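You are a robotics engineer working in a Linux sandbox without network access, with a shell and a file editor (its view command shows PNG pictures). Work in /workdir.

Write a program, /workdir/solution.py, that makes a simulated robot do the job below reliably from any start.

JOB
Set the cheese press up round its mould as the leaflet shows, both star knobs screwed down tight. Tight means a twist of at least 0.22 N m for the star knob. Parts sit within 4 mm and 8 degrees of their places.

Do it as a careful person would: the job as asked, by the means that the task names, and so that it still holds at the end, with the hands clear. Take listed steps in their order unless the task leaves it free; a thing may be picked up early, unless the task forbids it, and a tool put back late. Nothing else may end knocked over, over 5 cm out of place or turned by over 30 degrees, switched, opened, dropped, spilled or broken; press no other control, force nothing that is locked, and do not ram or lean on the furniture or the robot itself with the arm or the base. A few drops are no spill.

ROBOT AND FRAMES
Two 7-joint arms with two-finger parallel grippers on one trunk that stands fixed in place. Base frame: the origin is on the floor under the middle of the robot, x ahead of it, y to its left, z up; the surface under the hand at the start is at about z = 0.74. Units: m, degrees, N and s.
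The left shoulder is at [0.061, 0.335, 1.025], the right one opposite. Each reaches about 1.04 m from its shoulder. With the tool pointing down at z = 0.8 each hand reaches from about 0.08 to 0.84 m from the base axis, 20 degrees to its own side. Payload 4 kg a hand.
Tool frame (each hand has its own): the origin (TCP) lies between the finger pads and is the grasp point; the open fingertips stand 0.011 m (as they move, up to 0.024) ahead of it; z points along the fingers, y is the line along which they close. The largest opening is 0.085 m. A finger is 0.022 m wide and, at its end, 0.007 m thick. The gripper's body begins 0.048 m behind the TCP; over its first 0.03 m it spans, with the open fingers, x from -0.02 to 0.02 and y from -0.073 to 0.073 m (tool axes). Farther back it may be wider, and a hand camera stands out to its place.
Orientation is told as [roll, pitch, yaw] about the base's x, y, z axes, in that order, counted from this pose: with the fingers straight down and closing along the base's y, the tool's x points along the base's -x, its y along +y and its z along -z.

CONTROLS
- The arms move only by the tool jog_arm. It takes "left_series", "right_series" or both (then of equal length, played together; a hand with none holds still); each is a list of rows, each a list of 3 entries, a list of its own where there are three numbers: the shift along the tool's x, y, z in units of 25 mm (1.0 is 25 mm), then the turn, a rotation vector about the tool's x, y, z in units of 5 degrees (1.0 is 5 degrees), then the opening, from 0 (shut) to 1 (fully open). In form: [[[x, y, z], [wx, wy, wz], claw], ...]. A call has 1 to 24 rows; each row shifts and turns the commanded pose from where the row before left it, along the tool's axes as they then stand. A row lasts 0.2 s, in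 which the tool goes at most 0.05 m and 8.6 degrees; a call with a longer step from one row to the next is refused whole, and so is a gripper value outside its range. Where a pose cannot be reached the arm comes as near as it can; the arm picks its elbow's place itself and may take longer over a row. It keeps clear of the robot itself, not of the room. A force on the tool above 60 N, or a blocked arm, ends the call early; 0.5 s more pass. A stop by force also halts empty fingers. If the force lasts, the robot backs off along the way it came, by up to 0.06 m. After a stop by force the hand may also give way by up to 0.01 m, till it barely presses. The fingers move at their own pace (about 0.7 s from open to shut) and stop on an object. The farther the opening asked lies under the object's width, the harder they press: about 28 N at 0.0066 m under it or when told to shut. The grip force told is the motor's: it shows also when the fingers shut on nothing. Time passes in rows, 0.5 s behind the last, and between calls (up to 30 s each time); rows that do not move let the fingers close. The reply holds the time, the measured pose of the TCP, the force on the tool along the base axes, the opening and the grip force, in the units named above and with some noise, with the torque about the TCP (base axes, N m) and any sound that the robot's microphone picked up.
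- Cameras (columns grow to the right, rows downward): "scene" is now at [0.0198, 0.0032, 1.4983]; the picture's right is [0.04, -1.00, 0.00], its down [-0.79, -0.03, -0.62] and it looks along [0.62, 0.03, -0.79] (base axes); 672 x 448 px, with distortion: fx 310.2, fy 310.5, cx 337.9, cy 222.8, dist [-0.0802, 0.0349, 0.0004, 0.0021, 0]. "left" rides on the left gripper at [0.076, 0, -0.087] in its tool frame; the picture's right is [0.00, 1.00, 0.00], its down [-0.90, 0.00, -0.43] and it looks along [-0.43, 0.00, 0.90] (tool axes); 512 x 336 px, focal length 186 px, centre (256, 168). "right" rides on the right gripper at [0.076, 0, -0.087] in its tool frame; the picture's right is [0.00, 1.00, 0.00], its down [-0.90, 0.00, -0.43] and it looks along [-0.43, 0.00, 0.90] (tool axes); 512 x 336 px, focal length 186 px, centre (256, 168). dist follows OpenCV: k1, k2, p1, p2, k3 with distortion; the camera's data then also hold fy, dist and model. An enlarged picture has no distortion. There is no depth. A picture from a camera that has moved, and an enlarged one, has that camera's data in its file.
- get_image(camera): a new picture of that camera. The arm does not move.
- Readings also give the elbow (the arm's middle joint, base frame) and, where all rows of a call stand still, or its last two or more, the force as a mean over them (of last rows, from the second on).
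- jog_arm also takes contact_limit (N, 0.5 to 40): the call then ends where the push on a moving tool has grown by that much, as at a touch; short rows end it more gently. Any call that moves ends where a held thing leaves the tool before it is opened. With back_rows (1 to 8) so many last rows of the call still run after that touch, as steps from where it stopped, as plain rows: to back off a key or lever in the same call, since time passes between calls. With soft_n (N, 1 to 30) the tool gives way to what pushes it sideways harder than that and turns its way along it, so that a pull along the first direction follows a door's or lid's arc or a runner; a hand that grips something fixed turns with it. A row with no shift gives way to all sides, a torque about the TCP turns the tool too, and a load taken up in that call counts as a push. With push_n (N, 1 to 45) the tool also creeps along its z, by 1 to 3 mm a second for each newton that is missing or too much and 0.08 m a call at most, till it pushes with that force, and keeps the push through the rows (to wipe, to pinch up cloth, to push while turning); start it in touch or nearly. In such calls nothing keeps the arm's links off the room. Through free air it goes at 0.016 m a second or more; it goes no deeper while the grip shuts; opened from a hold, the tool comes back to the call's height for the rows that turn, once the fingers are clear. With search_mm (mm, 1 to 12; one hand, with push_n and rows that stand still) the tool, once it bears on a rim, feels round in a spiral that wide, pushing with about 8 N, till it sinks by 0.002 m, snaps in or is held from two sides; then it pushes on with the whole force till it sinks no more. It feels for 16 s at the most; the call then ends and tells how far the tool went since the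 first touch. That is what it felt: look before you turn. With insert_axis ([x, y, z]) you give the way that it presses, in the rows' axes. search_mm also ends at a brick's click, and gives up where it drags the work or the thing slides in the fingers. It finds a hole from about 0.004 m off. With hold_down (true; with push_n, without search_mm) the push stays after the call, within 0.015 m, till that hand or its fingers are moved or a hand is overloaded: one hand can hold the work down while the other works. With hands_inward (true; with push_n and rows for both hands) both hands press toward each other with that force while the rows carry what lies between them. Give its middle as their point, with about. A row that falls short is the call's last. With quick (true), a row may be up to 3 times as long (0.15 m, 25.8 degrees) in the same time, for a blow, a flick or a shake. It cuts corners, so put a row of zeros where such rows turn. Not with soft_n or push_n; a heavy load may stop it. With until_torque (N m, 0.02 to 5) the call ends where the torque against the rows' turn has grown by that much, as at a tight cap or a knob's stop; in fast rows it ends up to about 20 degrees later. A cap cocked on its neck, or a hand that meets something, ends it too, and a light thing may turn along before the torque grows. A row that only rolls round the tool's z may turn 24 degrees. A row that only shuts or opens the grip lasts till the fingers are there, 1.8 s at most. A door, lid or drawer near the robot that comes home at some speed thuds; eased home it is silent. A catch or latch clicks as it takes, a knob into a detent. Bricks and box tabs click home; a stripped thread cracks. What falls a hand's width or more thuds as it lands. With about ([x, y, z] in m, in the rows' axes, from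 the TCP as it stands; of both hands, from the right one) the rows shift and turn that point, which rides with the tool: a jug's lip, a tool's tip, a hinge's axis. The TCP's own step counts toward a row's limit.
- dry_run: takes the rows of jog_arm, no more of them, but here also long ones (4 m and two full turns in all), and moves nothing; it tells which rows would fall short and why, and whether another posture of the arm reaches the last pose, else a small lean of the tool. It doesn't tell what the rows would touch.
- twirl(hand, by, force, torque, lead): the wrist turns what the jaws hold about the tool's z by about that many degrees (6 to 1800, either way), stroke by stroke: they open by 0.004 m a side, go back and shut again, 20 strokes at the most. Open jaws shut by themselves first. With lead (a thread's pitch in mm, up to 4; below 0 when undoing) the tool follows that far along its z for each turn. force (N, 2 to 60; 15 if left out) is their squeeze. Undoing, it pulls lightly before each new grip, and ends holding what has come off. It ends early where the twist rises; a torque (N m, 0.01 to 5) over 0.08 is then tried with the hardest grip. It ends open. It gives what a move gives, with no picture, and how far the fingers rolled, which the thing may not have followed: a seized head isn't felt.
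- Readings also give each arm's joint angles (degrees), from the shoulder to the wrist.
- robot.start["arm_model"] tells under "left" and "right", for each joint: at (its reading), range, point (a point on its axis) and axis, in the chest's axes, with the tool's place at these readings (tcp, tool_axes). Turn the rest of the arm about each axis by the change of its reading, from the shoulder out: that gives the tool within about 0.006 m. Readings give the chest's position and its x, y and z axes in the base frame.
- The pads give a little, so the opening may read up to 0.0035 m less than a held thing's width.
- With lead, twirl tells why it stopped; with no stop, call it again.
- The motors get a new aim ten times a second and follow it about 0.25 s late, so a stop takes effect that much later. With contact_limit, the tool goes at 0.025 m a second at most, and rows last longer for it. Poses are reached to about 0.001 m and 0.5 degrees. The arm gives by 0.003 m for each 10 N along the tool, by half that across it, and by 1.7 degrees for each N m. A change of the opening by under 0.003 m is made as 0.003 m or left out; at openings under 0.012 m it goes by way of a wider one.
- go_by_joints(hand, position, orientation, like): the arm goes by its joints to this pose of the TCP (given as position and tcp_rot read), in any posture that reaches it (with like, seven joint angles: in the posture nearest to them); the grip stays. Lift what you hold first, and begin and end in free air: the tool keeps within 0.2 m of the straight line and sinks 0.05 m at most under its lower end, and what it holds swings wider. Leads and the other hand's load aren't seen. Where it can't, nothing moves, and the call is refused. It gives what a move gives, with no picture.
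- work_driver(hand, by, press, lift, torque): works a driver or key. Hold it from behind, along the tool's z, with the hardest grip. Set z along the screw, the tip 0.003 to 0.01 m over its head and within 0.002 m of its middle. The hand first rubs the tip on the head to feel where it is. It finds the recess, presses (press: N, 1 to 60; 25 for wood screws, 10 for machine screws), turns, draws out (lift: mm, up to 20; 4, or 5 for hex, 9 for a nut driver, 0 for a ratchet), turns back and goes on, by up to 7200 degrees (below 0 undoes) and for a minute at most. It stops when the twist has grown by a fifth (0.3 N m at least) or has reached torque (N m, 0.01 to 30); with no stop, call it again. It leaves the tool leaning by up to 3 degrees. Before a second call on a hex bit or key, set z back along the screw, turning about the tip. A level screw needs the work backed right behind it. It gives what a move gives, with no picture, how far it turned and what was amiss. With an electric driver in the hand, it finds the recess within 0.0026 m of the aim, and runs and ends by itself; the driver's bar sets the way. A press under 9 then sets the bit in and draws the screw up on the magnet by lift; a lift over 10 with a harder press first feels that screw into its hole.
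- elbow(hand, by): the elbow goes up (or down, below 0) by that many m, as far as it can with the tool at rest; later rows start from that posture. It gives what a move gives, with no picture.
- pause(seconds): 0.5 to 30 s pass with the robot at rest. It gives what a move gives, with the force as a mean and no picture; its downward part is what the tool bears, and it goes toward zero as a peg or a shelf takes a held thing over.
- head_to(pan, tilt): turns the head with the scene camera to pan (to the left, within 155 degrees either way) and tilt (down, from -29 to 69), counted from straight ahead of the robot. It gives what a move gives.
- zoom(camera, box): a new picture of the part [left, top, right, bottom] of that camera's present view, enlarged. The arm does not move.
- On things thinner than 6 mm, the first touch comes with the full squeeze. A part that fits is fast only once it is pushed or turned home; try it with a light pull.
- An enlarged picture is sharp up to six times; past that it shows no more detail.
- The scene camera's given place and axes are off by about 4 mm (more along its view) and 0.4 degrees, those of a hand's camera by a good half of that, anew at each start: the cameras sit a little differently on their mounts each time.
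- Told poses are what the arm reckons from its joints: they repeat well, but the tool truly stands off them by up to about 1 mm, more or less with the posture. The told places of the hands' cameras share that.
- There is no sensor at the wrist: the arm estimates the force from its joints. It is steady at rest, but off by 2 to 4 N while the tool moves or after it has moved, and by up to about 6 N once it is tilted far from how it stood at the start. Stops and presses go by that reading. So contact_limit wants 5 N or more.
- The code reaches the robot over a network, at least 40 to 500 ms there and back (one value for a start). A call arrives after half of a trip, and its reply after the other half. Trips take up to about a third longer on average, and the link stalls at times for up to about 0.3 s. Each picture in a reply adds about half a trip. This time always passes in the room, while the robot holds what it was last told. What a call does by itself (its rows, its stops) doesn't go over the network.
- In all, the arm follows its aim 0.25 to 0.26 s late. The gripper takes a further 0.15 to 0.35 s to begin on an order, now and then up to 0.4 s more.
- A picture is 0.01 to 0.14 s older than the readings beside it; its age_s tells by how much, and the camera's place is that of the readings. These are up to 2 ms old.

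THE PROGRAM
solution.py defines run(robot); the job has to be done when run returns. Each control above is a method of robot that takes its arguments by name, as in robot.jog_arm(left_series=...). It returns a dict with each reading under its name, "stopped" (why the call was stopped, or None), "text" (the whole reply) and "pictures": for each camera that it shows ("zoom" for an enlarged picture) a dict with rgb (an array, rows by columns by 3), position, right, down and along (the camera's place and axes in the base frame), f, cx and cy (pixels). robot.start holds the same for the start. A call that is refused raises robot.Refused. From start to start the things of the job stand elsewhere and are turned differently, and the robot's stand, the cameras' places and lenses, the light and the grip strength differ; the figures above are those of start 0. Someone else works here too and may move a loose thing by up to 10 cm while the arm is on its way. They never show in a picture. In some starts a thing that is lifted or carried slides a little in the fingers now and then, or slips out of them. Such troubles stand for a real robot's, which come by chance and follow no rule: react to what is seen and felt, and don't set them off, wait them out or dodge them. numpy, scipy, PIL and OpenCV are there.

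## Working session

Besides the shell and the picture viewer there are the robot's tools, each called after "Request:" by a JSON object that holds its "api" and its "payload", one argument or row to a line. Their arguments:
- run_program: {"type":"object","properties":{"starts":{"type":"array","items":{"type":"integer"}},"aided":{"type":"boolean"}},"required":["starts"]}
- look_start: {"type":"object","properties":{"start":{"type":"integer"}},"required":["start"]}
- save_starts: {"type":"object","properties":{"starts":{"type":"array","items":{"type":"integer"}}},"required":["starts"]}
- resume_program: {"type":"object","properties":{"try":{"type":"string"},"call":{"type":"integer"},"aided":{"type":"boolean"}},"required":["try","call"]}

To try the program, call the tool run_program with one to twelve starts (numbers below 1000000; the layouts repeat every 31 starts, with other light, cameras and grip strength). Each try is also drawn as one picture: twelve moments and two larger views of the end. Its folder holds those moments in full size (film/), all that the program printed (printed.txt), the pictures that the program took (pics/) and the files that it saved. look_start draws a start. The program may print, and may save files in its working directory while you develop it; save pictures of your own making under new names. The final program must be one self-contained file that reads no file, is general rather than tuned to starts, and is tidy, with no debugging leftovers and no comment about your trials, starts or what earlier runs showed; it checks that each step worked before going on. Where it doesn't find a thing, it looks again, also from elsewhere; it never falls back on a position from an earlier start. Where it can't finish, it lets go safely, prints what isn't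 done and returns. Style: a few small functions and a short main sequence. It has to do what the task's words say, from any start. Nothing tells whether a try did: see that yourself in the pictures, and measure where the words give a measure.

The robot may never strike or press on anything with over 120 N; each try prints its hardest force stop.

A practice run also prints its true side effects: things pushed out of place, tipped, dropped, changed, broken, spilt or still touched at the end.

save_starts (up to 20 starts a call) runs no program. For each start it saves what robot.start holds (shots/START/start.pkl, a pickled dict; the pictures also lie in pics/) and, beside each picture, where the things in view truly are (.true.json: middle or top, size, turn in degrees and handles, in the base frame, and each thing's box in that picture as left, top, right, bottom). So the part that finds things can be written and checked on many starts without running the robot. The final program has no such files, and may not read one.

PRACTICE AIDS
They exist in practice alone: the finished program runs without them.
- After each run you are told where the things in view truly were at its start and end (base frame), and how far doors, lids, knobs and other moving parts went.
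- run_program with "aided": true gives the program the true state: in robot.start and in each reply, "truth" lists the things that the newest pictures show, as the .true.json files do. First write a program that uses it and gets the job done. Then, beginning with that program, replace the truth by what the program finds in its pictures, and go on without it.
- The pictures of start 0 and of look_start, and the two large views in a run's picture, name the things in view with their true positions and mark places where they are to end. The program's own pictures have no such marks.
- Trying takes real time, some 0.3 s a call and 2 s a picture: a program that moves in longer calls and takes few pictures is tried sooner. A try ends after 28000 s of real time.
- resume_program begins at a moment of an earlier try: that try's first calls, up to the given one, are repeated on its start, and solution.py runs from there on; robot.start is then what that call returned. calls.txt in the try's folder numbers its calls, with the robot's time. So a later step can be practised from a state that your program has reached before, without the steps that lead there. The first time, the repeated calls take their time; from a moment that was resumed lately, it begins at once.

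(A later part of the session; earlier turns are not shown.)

```bash
cd /workdir; awk -F'[][ ]' '$2>=730 && $2<=1215' runs/032_start155/log.txt | grep -E "spring|ends|TROUBLE" | sed -E 's/^\[([0-9]+) r[0-9]+ c[0-9]+\] +/\1 /; s/  +/ /g' | cut -c1-130 | head -30; ls runs/032_start155 | grep see_spring | tr '\n' ' '
```

```text
730 TROUBLE the spring slipped out
754 survey spring [(0.92, [633.0, -388.0, 762.0], 0)]
754 survey spring [(0.81, [639.0, 177.0, 759.0], 91)]
788 ends [(91, 0.32, 19)]
799 ends [(89, 0.33, 32)]
819 ends [(91, 0.32, 38)]
819 inspect spring 0.32 4 [627.51 177.03 761.36] 91.18 [2.51 0.73 2.33]
819 TROUBLE the spring is not where it was expected
856 survey spring [(0.92, [633.0, -388.0, 762.0], 2)]
856 survey spring [(0.5, [640.0, 178.0, 758.0], 93)]
891 ends [(91, 0.27, 4)]
902 ends [(90, 0.28, 11)]
921 ends [(90, 0.26, 1)]
921 inspect spring 0.26 4 [656.27 183.07 762.11] 89.71 [ 3.84 -0.08 4.03]
921 TROUBLE the spring is not where it was expected
959 survey spring [(0.91, [633.0, -388.0, 762.0], 2)]
959 survey spring [(0.28, [474.0, -75.0, 761.0], 3)]
1014 survey spring [(0.64, [590.0, -198.0, 764.0], 27)]
1014 survey spring [(0.6, [634.0, -385.0, 762.0], 3)]
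1046 ends [(2, 0.2, -11)]
1046 inspect spring 0.20 2 [ 590.27 -199.41 740.35] 2.44 [ 0.3 -1.84 -9.66]
1046 TROUBLE the spring is not where it was expected
1079 survey spring [(0.92, [633.0, -388.0, 762.0], 2)]
1079 survey spring [(0.3, [474.0, -75.0, 761.0], 3)]
1137 survey spring [(0.64, [634.0, -385.0, 761.0], 3)]
1137 survey spring [(0.58, [575.0, 130.0, 761.0], 3)]
1167 ends [(27, 0.29, 3)]
1177 ends [(25, 0.31, 7)]
1194 ends [(19, 0.35, 11)]
1194 inspect spring 0.35 4 [576.93 138.51 740.96] 19.30 [ 0.54 4.5 -7.43]
v060_see_spring_cup.jpg v061_see_spring_cup.jpg v066_see_spring_cup.jpg v067_see_spring_cup.jpg v070_see_spring_cup.jpg v071_see_spring_cup.jpg v076_see_spring_cup.jpg v077_see_spring_cup.jpg v080_see_spring.jpg v081_see_spring.jpg v086_see_spring.jpg v087_see_spring.jpg v088_see_spring.jpg v089_see_spring.jpg v093_see_spring.jpg v094_see_spring.jpg v095_see_spring.jpg v096_see_spring.jpg v104_see_spring.jpg v105_see_spring.jpg v113_see_spring.jpg v114_see_spring.jpg v115_see_spring.jpg v116_see_spring.jpg v121_see_spring.jpg v122_see_spring.jpg v123_see_spring.jpg v124_see_spring.jpg v128_see_spring.jpg v129_see_spring.jpg v130_see_spring.jpg v138_see_spring.jpg v139_see_spring.jpg v147_see_spring.jpg v148_see_spring.jpg v149_see_spring.jpg v150_see_spring.jpg 
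```

```bash
cd /workdir/dev; cat build.sh; wc -l *.py; cat h_job.py
```

```text
#!/bin/bash
# usage: build.sh extra files...
cd /workdir/dev
cat a_geom.py b_view.py c_fit.py d_parts.py e_arm.py f_plan.py $(ls g_*.py 2>/dev/null) h_job.py z_dev.py "$@" > ../solution.py
   152 a_geom.py
   104 b_view.py
    98 c_fit.py
   142 d_parts.py
    24 e1.py
    31 e2.py
    31 e3.py
   200 e_arm.py
   192 f_plan.py
    35 fitdims.py
   131 g_find.py
   641 h_job.py
    53 lib0.py
    36 meas.py
    12 mont.py
     5 s.py
     1 state.py
     6 t.py
    22 u.py
    10 undef.py
    12 vm.py
    20 x1.py
    31 x2.py
    35 x3.py
    11 x4.py
    23 x5.py
    21 x6.py
    15 x7.py
    43 x8.py
   100 x9.py
    46 xk.py
    70 y_aided.py
    50 z_dev.py
  2403 total


# ---------------------------------------------------------------- the bench

@dataclass
class Step:
    """The part goes at x along the host, z above the base's underside, through a mouth at that height."""
    part: Part
    host: Part
    x: float
    z: float
    mouth: float
    reached: bool = False

    def seat(self, base):
        x, y, _ = apply(self.host.pose, self.x * X)
        return frame((x, y, base.pose[2, 3] + self.z)) @ turn(heading(base.pose[:3, 0]) * Z)


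class Bench:
    """The robot and all that it knows of the things on the table. Blanks are places where a part was sought in vain."""

    def __init__(self, robot):
        self.robot = robot
        self.arms = [Arm(robot, "left", 1), Arm(robot, "right", -1)]
        self.board, self.leaflet, self.base = make_board(), make_leaflet(), make_base()
        base, tray, mould, follower = self.base, make_tray(), make_mould(), make_follower()
        pale, self.top_bar, rods = make_bar("pale bar", 14, 4.37), make_bar("dark bar", 12, 5), (ROD_X, -ROD_X)
        self.steps = [Step(tray, base, 0, 20, 25),
                      Step(mould, tray, 0, 24.8, 28.5),
                      Step(follower, mould, 0, 54.3, 74.8),
                      Step(make_pusher(), follower, 0, 62.5, 86.3),
                      Step(pale, base, 0, 96.5, ROD_TOP),
                      *(Step(make_cup(), base, x, 110.5, ROD_TOP) for x in rods),
                      *(Step(make_spring(), base, x, 114.5, ROD_TOP) for x in rods),
                      Step(make_pin(), pale, 0, 100.5, 110.5),
                      Step(self.top_bar, base, 0, 144.5, ROD_TOP),
                      *(Step(make_knob(), base, x, KNOB_SEAT + PITCH * TURNS, ROD_TOP) for x in rods)]
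        self.things = [self.board, self.leaflet, base, *(step.part for step in self.steps)]
        self.seated, self.blanks, self.working, self.head_fix = [], [], None, np.eye(4)

    def others(self, *skipped):
        return [thing for thing in self.things if thing.pose is not None and thing not in skipped]

    def loose(self):
        return [step.part for step in self.steps if step.part not in self.seated]

    def use(self, arm):
        """Send the arm that worked last out of the way, unless it is this one."""
        if self.working not in (arm, None):
            travel(self.working, parked(self.working), self.others(self.working.load))
        self.working = arm
        self.arms.sort(key=lambda other: other is not arm)

    def shift(self, things, change):
        for thing in things:
            thing.pose = change @ thing.pose

    def shift_base(self, pose):
        self.shift([self.base, *self.seated], pose @ inv(self.base.pose))

    def look(self, part, point=None, radius=None):
        """The working hand's close view of the part, or of a point in its axes."""
        point = part.middle if point is None else apply(part.pose, point)
        return self.working.look(point, radius or part.radius * .8 + 22).past(self.others(part, self.board), part)

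    def look_at_base(self):
        return self.look(self.base, 30 * Z, 130)


def parked(arm):
    return hand_pose((300, 600 * arm.side, 1050), (0, 0, 0), -60 * arm.side)


def level(pose, z):
    return frame((*pose[:2, 3], z)) @ turn(heading(pose[:3, 0]) * Z)


def persist(bench, action, failure):
    """Call the action with the number of the attempt until it gets through."""
    bench.blanks = []
    for arm in bench.arms:
        arm.shunned = []
    for attempt in range(9):
        try:
            return action(attempt)
        except Trouble as trouble:
            print(f"Trying again: {trouble}.")
            note("TROUBLE", trouble)  #DEV
            bench.arms[0].shunned.append(bench.arms[0].pose)
    raise Trouble(failure)


# ---------------------------------------------------------------- looking

def overview(bench):
    """What the head sees, with both arms out of its way."""
    bench.use(None)
    view = mosaic(bench.robot, "scene", bench.robot.start["pictures"]["scene"], 1100, -.32)
    view.pose = bench.head_fix @ view.pose
    return view


def side_views(bench):
    """What the hands see from high over their ends of the board."""
    for arm, along in product(list(bench.arms), (330, 90)):
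        bench.use(arm)
        over = apply(bench.board.pose, (along * arm.side, 40, 330))
        travel(arm, within_reach(arm, hand_pose(over, (0, 0, 0), 90 * arm.side)), bench.others())
        view = mosaic(bench.robot, arm.name, arm.lens, 550, -.66)
        view.pose = arm.pose @ arm.mount
        yield view


def best_sighting(bench, part, views, known):
    """The part's likeliest pose in these views, or None."""
    def worth(sighting):
        middle = apply(sighting[1], part.height / 2 * Z)
        return sighting[0] - sum(.3 for name, blank in bench.blanks if name == part.name and np.linalg.norm(middle - blank) < 20)

    found = [sighting for view in views for sighting in sightings(part, view, bench.board, known)]
    if found: note("  survey", part.name, [(round(float(worth(f)), 2), apply(f[1], part.height / 2 * Z).round().tolist(), round(float(angle(f[1][:3, 2], Z)))) for f in [max(found, key=worth)]])  #DEV
    return max(found, key=worth)[1] if found else None


def survey(bench, views, names, known):
    """Find the loose parts with these names; of two alike, the left one is used first."""
    known = [bench.leaflet, *bench.seated, *known]
    for name in names:
        parts = [part for part in bench.loose() if part.name == name]
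        for part in parts:
            part.pose = best_sighting(bench, part, views, known)
            known += [part] * (part.pose is not None)
        poses = sorted((part.pose for part in parts if part.pose is not None), key=lambda pose: -pose[1, 3])
        for part, pose in zip_longest(parts, poses):
            part.pose = pose
    dev_shot("survey", views, [(thing.shape, thing.pose) for thing in bench.others()], 1)  #DEV


def go_round(bench, part, count):
    """Bring the nearer hand to one viewpoint after another round the part, and yield the number of each."""
    arm = min(bench.arms, key=lambda arm: np.linalg.norm(part.middle - arm.shoulder) - 60 * (arm is bench.working))
    bench.use(arm)
    number = 0
    for number, pose in enumerate(viewpoints(arm, part, bench.others(part), count, 75), 1):
        travel(arm, pose, bench.others())
        yield number
    if not number:
        raise Trouble(f"the {part.name} is out of reach")


def follow_base(bench, views, reaches=(8, 24)):
    """Find the base, and with it all that is on it, near where it was, or else farther off."""
    base, before = bench.base, bench.base.pose
    for reach in reaches:
        guesses = [base.pose @ turn(by * Z) for by in sorted(spaced(-.75 * reach, .75 * reach, 3), key=abs)]
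        pose, _ = locate(base.shape, guesses, views, grid((reach, reach, 0), 1), stiff((5, 5, .02), (.01, .01, 1)), tries=4)
        bench.shift_base(level(pose, BOARD))
        score = hits(base.shape, pose, views).mean()
        note("  base", score, difference(pose, before), reach)  #DEV
        if score > .4:
            break
    dev_shot("base", views, [(base.shape, pose)])  #DEV
    if score < .25:
        bench.shift_base(before)
        raise Trouble("the base is not where it was")


def measure_base(bench):
    follow_base(bench, [bench.look_at_base() for _ in go_round(bench, bench.base, 2)], (24, 8))


def sight_base(bench, view):
    pose = best_sighting(bench, bench.base, [view], [bench.leaflet])
    if pose is None:
        raise Trouble("the base is not to be seen")
    return level(pose, BOARD)


def bedded(pose):
    """The pose set exactly flat on the table, the board or the board's rests, if it nearly is."""
    for z in (TABLE, BOARD, RESTS):
        if abs(pose[2, 3] - z) < 2.5 and angle(pose[:3, 2], Z) < 2.5:
            return level(pose, z)
    return pose


def inspect(bench, part):
    """Measure a part from close by, from two sides, or more if in doubt. A part on the press is measured with the base."""
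    if part.pose is None:
        raise Trouble(f"the {part.name} is not to be seen")
    on_press = (np.abs(apply(inv(bench.base.pose), part.middle))[:2] < (100, 45)).all()
    views, wide, score = [], [], 0
    for number in go_round(bench, part, 4):
        views.append(bench.look(part))
        wide += [bench.look_at_base()] if on_press else []
        if number > 1:
            pose, score = identify(part, views)
            if score < .2 or score > .4 and (number > 2 or angle(pose[:3, 2], Z) < 45):
                break
    if len(views) == 1:
        pose, score = identify(part, views)
    note("inspect", part.name, score, len(views), pose[:3, 3], angle(pose[:3, 2], Z), apply(pose, part.height / 2 * Z) - part.middle)  #DEV
    dev_shot("see " + part.name, views, [(part.shape, pose)])  #DEV
    if on_press:
        follow_base(bench, wide)
    if score < .33:
        bench.blanks.append((part.name, part.middle))
        part.pose = None
        raise Trouble(f"the {part.name} is not where it was expected")
    part.pose = bedded(pose)
    for other in bench.loose():
        if other in bench.others(part) and np.linalg.norm(other.middle - part.middle) < 14:
            other.pose = None


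def unfold(arm, attempt):
    """Bring the arm into its working posture, and make sure of its camera."""
    calibrated = arm.calibrate()
    arm.move(nudged(arm.aim, (0, 50 * arm.side * (attempt > 0), max(1080 - arm.aim[2, 3], 0))))
    arm.call("go_by_joints", hand=arm.name, position=[.3, .6 * arm.side, 1.05], orientation=[0, 0, 90 * arm.side],
             like=[-40, 35, -35, 95, 20, 60, 90])
    if not (calibrated or arm.calibrate()):
        raise Trouble(f"the {arm.name} camera does not show its fingers")


def find_all(bench, attempt):
    """Find the board and the base, set the head's view true by them, and find the parts."""
    bench.robot.head_to(pan=(0, 6, -6)[attempt % 3], tilt=50 - 4 * (attempt // 3))
    bench.head_fix = np.eye(4)
    view = overview(bench)
    seen, contrast = find_board(view)
    if contrast < .15:
        raise Trouble("the parts board is not to be seen")
    bench.board.pose = level(seen, TABLE)
    raw, view.pose = view.pose, bench.board.pose @ inv(seen) @ view.pose
    bench.leaflet.pose = find_leaflet(view, bench.board)
    bench.base.pose = sighted = sight_base(bench, view)
    measure_base(bench)
    bench.shift([view, bench.board, bench.leaflet], frame((bench.base.pose - sighted)[:3, 3]))
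    bench.head_fix = view.pose @ inv(raw)
    note("board", contrast, bench.board.pose[:3, 3], heading(bench.board.pose[:3, 0]), bench.leaflet.pose[:3, 3], bench.base.pose[:3, 3])  #DEV
    survey(bench, [view], TONES, [make_plate(bench.base.pose)])


def find_again(bench, step, attempt):
    """After a trouble, find the base anew, and look for the part by turns on its seat and all over the table."""
    part = step.part
    if step.reached and part.pose is None:
        part.pose = step.seat(bench.base)
    try:
        measure_base(bench)
    except Trouble:
        bench.shift_base(sight_base(bench, overview(bench)))
        measure_base(bench)
    if not (step.reached and attempt % 2):
        survey(bench, [overview(bench)], TONES, [make_plate(bench.base.pose)])
        if part.pose is None or bench.blanks and attempt % 4 in (0, 3):
            survey(bench, list(side_views(bench)), [part.name], [])


# ---------------------------------------------------------------- carrying

def take(bench, arm, part, tool):
    bench.use(arm)
    arm.width = opened(part)
    travel(arm, backed_off(tool, 35), bench.others())
    view = bench.look(part)
    pose, score = locate(part.shape, [part.pose], [view], grid((3, 3, 0), .7), stiff(1, .5))
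    note("check", part.name, score, difference(pose, part.pose))  #DEV
    dev_shot("check " + part.name, [view], [(part.shape, pose)])  #DEV
    if score < .22:
        part.pose = None
        raise Trouble(f"the {part.name} is no longer there")
    if not arm.move(tool, step=5, contact_limit=8):
        raise Trouble(f"the fingers met something beside the {part.name}")
    arm.grip(part.width - 8)
    note("grip", part.name, arm.opening, arm.force, difference(arm.pose, tool))  #DEV
    if not max(part.width - 4, 1.2) < arm.opening < part.width + 5:
        raise Trouble(f"the fingers missed the {part.name}")
    arm.load, arm.hold, arm.source = part, inv(tool) @ part.pose, tool
    rise_clear(arm, bench.others(part))


def measure_load(arm, doubt):
    """Find how the part sits between the fingers: as it was taken, slid along the upright and tipped, or anyhow.
    One view tells little of depth, so the freer fits have to suit it better, unless the others are in doubt."""
    def fit(tips, reach, spreads, axes):
        guesses = [held @ turn((x, y, 0)) for x, y in product(droops, tips)]
        return locate(shape, guesses, views, grid(reach, .6, axes), stiff(*spreads, axes), .8)[0]

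    part, pinch = arm.load, frame((fingertip(arm.load.width) - 7) * Z)
    part.pose = arm.pose @ arm.hold
    spots = [(part.middle, part.radius + 9)]
    if part.spin == 180:
        spots = [(apply(part.pose, (x, 0, 10)), 32) for x in (0, 80 * np.sign(arm.hold[0, 0]))]
    views = [arm.look(*spot) for spot in spots]
    held, shape = views[0].tool @ pinch, part.shape.placed(inv(pinch) @ arm.hold)
    sight, upright = ((held @ turn(by * Y))[:3, :3] for by in (-38, heading(-held[2, [2, 0]])))
    droops, play, tips = (0, -2, 2, 4) if part.name == "tray" else (0,), 2 * (part.name == "tray"), (0, -4, 4, -8, 8, -13, 13, -18, 18)
    poses = [fit((0,), (2, play, 0), ((1, play + .05, .03), (play + .2, 2 if part.spin == 180 else .3 + play / 3, .5)), sight),
             fit(tips, (0, play, 16), ((.04, play + .1, 1), (play + .7, 2, .7)), upright),
             fit(tips, (8, play, 12), ((1, play + .1, .5), (play + .7, 2, .7)), upright)]
    count = max(len(hits(shape, pose, views)) for pose in poses)
    worths = [evidence(shape, pose, views) / count + .24 for pose in poses]
    pose = poses[np.argmax(worths - np.array([0, .07, .25]) * (not doubt))]
    note("held", part.name, ["steady", "SLID", "ANY"][[p is pose for p in poses].index(True)], [(round(float(s), 2), difference(inv(held) @ p, np.eye(4)).round(1).tolist()) for p, s in zip(poses, worths)], arm.opening)  #DEV
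< truncated 45 characters >ape, pose)])  #DEV
    dev_hold(arm, pinch)  #DEV
    if hits(shape, pose, views).mean() < .27:
        raise Trouble(f"the {part.name} has shifted in the fingers")
    arm.hold = inv(views[0].tool) @ pose @ inv(pinch) @ arm.hold
    part.pose = views[0].tool @ arm.hold


def measure_seat(bench, step):
    """Find the place that the held part is to go to."""
    host, views = step.host, [bench.look_at_base()]
    if step.mouth == ROD_TOP:
        near = ROD_X * np.sign(apply(inv(host.pose) @ bench.working.pose, 76 * X)[0])
        views.append(bench.look(host, (step.x or near, 0, ROD_TOP - 10), 26))
    follow_base(bench, views)
    if host is not bench.base:
        views = [bench.look(host, min(host.height, 20) * Z, max(1.3 * step.part.radius, 36))]
        pose, score = locate(host.shape, [host.pose], views, grid((3, 3, 0), .6), stiff((2, 2, .02), .01))
        note("host", host.name, score, difference(pose, host.pose), apply(inv(bench.base.pose), pose[:3, 3]))  #DEV
        dev_shot("host " + host.name, views, [(host.shape, pose)])  #DEV
        host.pose = pose if score > .3 else host.pose
    return step.seat(bench.base)


def aimed(arm, tool, seat):
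    """The tool pose near this one that puts the load exactly on the seat."""
    held = tool @ arm.hold
    tool = turn(unit(np.cross(held[:3, 2], seat[:3, 2])) * angle(held[:3, 2], seat[:3, 2])) @ tool
    if arm.load.spin == 180:
        tool = turn(((heading(seat[:3, 0]) - heading((tool @ arm.hold)[:3, 0]) + 90) % 180 - 90) * Z) @ tool
    return nudged(tool, seat[:3, 3] - (tool @ arm.hold)[:3, 3])


def lower(arm, goal, mouth):
    """Lower the load through a mouth that lies so far above the goal; gives the height where it was stopped."""
    arm.move(raised(goal, mouth + 20), raised(goal, mouth + 4), step=12)
    note("above", difference(arm.pose, raised(goal, mouth + 4)))  #DEV
    heights = [mouth + 3]
    while heights[-1] > 0:
        heights.append(heights[-1] - (1 if heights[-1] > mouth - 6 else 1.3 if heights[-1] < 12 else 4))
    f0 = arm.force  #DEV
    arm.follow([raised(goal, height) for height in heights], contact_limit=6)
    note("lowered", difference(arm.pose, goal), f0, arm.force, arm.moment)  #DEV
    return arm.pose[2, 3] - goal[2, 3]


def feel_in(arm, goal):
    """Feel round for the opening that the load stands on; gives the height that is left."""
    arm.follow([arm.aim] * 2, push_n=6, search_mm=3, insert_axis=(-arm.pose[2, :3]).tolist())
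    note("felt", difference(arm.pose, goal), arm.force, arm.moment)  #DEV
    return arm.pose[2, 3] - goal[2, 3]


def hover(arm, step, tool):
    """The tool pose over the seat from which the camera sees the seat's mouth past the load."""
    above, side = raised(tool, step.mouth - step.z + 28), unit(tool[:3, 0] * (1, 1, 0))
    sight = (tool @ MOUNT - tool @ arm.hold)[:3, 3]
    aside = 35 * X if step.part.spin == 180 else side * np.clip(32 - 28 * sight @ side / sight[2], 15, 40)
    return nudged(above, -aside) if step.mouth > 70 else above


def put(bench, arm, step, tool):
    part, mouth = step.part, step.mouth - step.z
    for attempt in range(3):
        travel(arm, hover(arm, step, tool), bench.others(part))
        step.reached = True
        measure_load(arm, attempt == 2)
        goal = aimed(arm, tool, measure_seat(bench, step))
        height = lower(arm, goal, mouth)
        if height > 3 and (attempt or height < mouth - 12):
            height = feel_in(arm, goal)
        if -9 < height < 3:
            return let_go(arm)
        rise_clear(arm, bench.others(part))
    raise Trouble(f"the {part.name} does not go in")


def draw_off(arm):
    clear = backed_off(arm.aim, 25)
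    arm.follow(arm.route([arm.aim, clear], 6) + arm.route([clear, raised(clear, 25)], 13) + [raised(clear, 25)] * 2)


def let_go(arm):
    part, arm.load = arm.load, None
    part.pose = arm.pose @ arm.hold
    arm.grip(opened(part))
    draw_off(arm)


def lay_down(bench, arm, tool):
    """Set the load down at that tool pose, or where it touches before."""
    rise_clear(arm, bench.others(arm.load))
    travel(arm, raised(tool, 35), bench.others(arm.load))
    if arm.move(raised(tool, 8), step=4, contact_limit=6):
        arm.move(tool, step=1.3, contact_limit=6)
    note("laid", difference(arm.pose, tool), arm.force)  #DEV
    let_go(arm)


def free_hand(bench):
    """Put back whatever the working hand holds, and draw it clear."""
    arm = bench.working
    if arm and arm.load:
        lay_down(bench, arm, arm.source)
    elif arm:
        arm.grip(max(arm.opening, arm.width) + 8)
        rise_clear(arm, bench.others())


def drag(bench, arm, part, tool, shift):
    """Press shut fingers on the part and draw it along."""
    bench.use(arm)
    arm.width = 0
    travel(arm, raised(tool, 30), bench.others())
    arm.move(raised(tool, 1), step=5, contact_limit=8)
    arm.follow([arm.aim] * 6 + arm.route([arm.aim, nudged(arm.aim, shift)], 2.5), push_n=12)
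    note("dragged", difference(arm.pose, tool), arm.force)  #DEV
    part.pose = nudged(part.pose, .7 * shift)
    draw_off(arm)


def make_handier(bench, part):
    """Turn the part over, or draw it out of a tight place, so that it can be taken better."""
    others = bench.others(part)
    places = resting_places(bench.arms, part, bench.board, others)
    if plan := 90 in part.tilts and plan_carry(bench.arms, part, side_pinches(part), places, 45, others):
        arm, part.pose, taking, putting = plan
        take(bench, arm, part, taking)
        lay_down(bench, arm, putting)
    elif plan := plan_drag(bench.arms, part, others):
        drag(bench, plan[0], part, *plan[1:])
    else:
        raise Trouble(f"no way was found to take the {part.name}")
    inspect(bench, part)


def carry(bench, step):
    part = step.part
    for _ in range(4):
        seats = [(0, step.seat(bench.base))]
        if plan := plan_carry(bench.arms, part, part.grips, seats, step.mouth - step.z + 30, bench.others(part)):
            arm, part.pose, taking, putting = plan
            take(bench, arm, part, taking)
            return put(bench, arm, step, putting)
        make_handier(bench, part)
    raise Trouble(f"no way was found to carry the {part.name}")


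def in_place(bench, step):
    """Whether the part is seen on its seat. What is on the rods may sit high or low while the pale bar is tipped."""
    inspect(bench, step.part)
    pose = step.part.pose = max(step.part.twins(), key=lambda pose: pose[2, 2])
    offset = pose[:3, 3] - step.seat(bench.base)[:3, 3]
    if np.linalg.norm(offset) < 40: note("placed", step.part.name, offset, angle(pose[:3, 2], Z))  #DEV
    aside, above = (6, 9.5) if step.x else (3.8, 3.8)
    return np.linalg.norm(offset[:2]) < aside and -15 < offset[2] < above and angle(pose[:3, 2], Z) < 8


def assemble(bench, step):
    """Bring the part to its place, and see that it sits there."""
    def action(attempt):
        if attempt:
            free_hand(bench)
            find_again(bench, step, attempt)
        if not in_place(bench, step):
            carry(bench, step)
            if not in_place(bench, step):
                raise Trouble(f"the {part.name} does not sit right")

    part = step.part
    persist(bench, action, f"the {part.name} could not be put in its place")
    part.pose = level(part.pose, BOARD + step.z)
    bench.seated.append(part)


# ---------------------------------------------------------------- screwing down

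def screwed(pose, pivot, by):
    return raised(swung(pose, pivot, by), -PITCH * by / 360)


class Screwing:
    """A hand at a knob, which it turns stroke by stroke. The angle is the hand's, within the arc open to it.
    The step's height follows the knob down its rod."""

    def __init__(self, bench, step):
        self.bench, self.step, self.knob, self.angle = bench, step, step.part, 0
        self.arm, first, self.arc = plan_strokes(bench.arms, self.knob, step.z - KNOB_SEAT, bench.others(self.knob))
        self.first = nudged(first, -self.knob.pose[:3, 3])
        bench.use(self.arm)
        self.arm.width = opened(self.knob)
        travel(self.arm, backed_off(self.pose(0), 30), bench.others())
        self.look(0)
        if not self.arm.move(backed_off(self.pose(0), 25), self.pose(0), step=5, contact_limit=8):
            raise Trouble("the fingers met something beside the knob")

    def pose(self, angle):
        return nudged(turn(-angle * Z) @ self.first, self.knob.pose[:3, 3])

    def follow_knob(self, turned):
        """Find the knob, and shift the press with it; gives the knob's pose."""
        knob, views = self.knob, [self.bench.look(self.knob, radius=32)]
        guesses = [screwed(knob.pose, knob.middle, turned + by) for by in range(-30, 30, 10)]
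        pose, score = locate(knob.shape, guesses, views, grid((8, 8, 1), .8), stiff((4, 4, 1), (.05, .05, 10)), tries=3)
        dev_shot("knob", views, [(knob.shape, pose)])  #DEV
        self.scores = [score, difference(pose, knob.pose)[:3]]  #DEV
        if score < .3:
            raise Trouble("the knob is not where it was")
        self.bench.shift_base(nudged(self.bench.base.pose, difference(pose, knob.pose)[:3] * (1, 1, 0)))
        return pose

    def follow_press(self):
        """Find by how much the press has swung round the knob, clockwise."""
        bench, base, pivot = self.bench, self.bench.base, self.knob.middle
        shape = base.shape + bench.top_bar.shape.placed(inv(base.pose) @ bench.top_bar.pose)
        views, guesses = [bench.look_at_base()], [swung(base.pose, pivot, by) for by in sorted(range(-8, 20), key=abs)]
        pose, score = locate(shape, guesses, views, np.zeros((1, 3)), stiff((.7, .7, .02), (.01, .01, 1)), tries=3)
        dev_shot("press", views, [(shape, pose)])  #DEV
        self.scores.append(score)  #DEV
        if score < .2:
            raise Trouble("the press is not where it was")
        dragged = -difference(pose, base.pose)[5]
        bench.shift_base(swung(base.pose, pivot, dragged))
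        return dragged

    def look(self, turned):
        """After the hand has turned so far, give the angles by which the press, and the knob on it, have gone along."""
        knob, pose = self.knob, self.follow_knob(turned)
        dragged = self.follow_press()
        went = turned - dragged + (30 - turned + dragged - difference(pose, knob.pose)[5]) % 60 - 30
        seen = pose[2, 3] - BOARD
        self.step.z = np.clip(self.step.z - PITCH * went / 360, seen - 2.5, seen + 1.8)
        knob.pose = level(pose, BOARD + self.step.z)
        note("  knob", *self.scores, "drag", dragged, "went", went, "z", self.step.z)  #DEV
        return dragged, went

    def stroke(self, by, step):
        """Grip, turn and let go; gives how far the hand, the base and the knob went, and whether the twist ended it."""
        arm, knob = self.arm, self.knob
        start = self.angle if self.angle + by <= self.arc else 0
        arm.raise_elbow()
        if not arm.follow([self.pose(a) for a in spaced(self.angle, start, 8)] + [self.pose(start)]):
            raise Trouble("the hand could not turn back")
        arm.grip(0)
        if not -4 < arm.opening - knob.width < 4:
            raise Trouble("the fingers missed the knob")
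        by, gripped = min(by, self.arc), self.pose(start)
        stopped = not arm.follow([screwed(gripped, knob.middle, a) for a in spaced(0, by, step)[1:]], until_torque=.55)
        turned = by / 2 - difference(arm.pose, swung(gripped, knob.middle, by / 2))[5]
        note("turned", turned, stopped, difference(arm.pose, screwed(gripped, knob.middle, turned))[:3], arm.force, arm.moment[2], arm.opening)  #DEV
        self.angle = start + turned
        arm.grip(opened(knob))
        return turned, *self.look(turned), stopped

    def run_down(self):
        """Turn the knob briskly until it is just over the bar, or resists."""
        for _ in range(90):
            left = (self.step.z - KNOB_SEAT) / PITCH * 360 - 15
            if left < 20:
                return
            turned, dragged, went, stopped = self.stroke(left, 8)
            if abs(turned - went) > 22 or dragged > 4 or stopped and went < 6:
                return
        raise Trouble("the knob does not run down")

    def tighten(self):
        """Turn on in short strokes until the knob stands fast while the fingers slip on it, the twist stops
        the hand, or the whole press turns along; gives how far the knob went."""
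        total = resisted = went = 0
        while resisted < 40:
            turned, dragged, went, stopped = self.stroke(14 if went > 4 else 8, 2)
            total += went
            resisted = 40 if dragged > 4 else 0 if went > 4 else resisted + (20 if stopped else max(turned, 1))
            if total > 1200:
                raise Trouble("the knob does not tighten")
        if self.step.z > KNOB_SEAT + 2:
            raise Trouble("the knob sticks above the bar")
        return total


def screw_down(bench, attempt):
    """Run the first knob down to the bar, so that the bar stays level, and tighten both by turns until neither gives."""
    first, second = bench.steps[-2:]
    if attempt:
        free_hand(bench)
        for step in (first, second):
            bench.seated = [part for part in bench.seated if part is not step.part]
            assemble(bench, step)
    hand = Screwing(bench, first)
    hand.run_down()
    draw_off(hand.arm)
    for visit, step in enumerate([second, first] * 3):
        hand = Screwing(bench, step)
        hand.run_down()
        went = hand.tighten()
        draw_off(hand.arm)
        note("TIGHT", visit, went)  #DEV
        if visit and went < 10:
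            return
    raise Trouble("the knobs do not stay tight")


# ---------------------------------------------------------------- the job

def withdraw(bench, attempt):
    free_hand(bench)
    bench.use(None)


def set_up_press(bench):
    for arm in bench.arms:
        persist(bench, partial(unfold, arm), f"the {arm.name} arm could not be made ready")
    persist(bench, partial(find_all, bench), "the press was not found")
    save_state(bench, "ready")  #DEV
    for step in bench.steps:
        assemble(bench, step)
        save_state(bench, step.part.name)  #DEV
    persist(bench, partial(screw_down, bench), "the knobs could not be tightened")


def run(robot):
    robot = Counted(robot)  #DEV
    bench = Bench(robot)
    try:
        set_up_press(bench)
        print("The press is set up and both knobs are tight.")
        note("DONE")  #DEV
    except Trouble as trouble:
        missing = ", ".join(part.name for part in bench.loose()) or "none"
        print(f"Not done: {trouble}. The knobs are not tight. Parts not in place: {missing}.")
        note("FAILED", trouble)  #DEV
    with suppress(Trouble):
        persist(bench, partial(withdraw, bench), "the hands are not clear")
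    print("real", time.time() - DEV["t0"], "cpu", time.process_time())  #DEV
```

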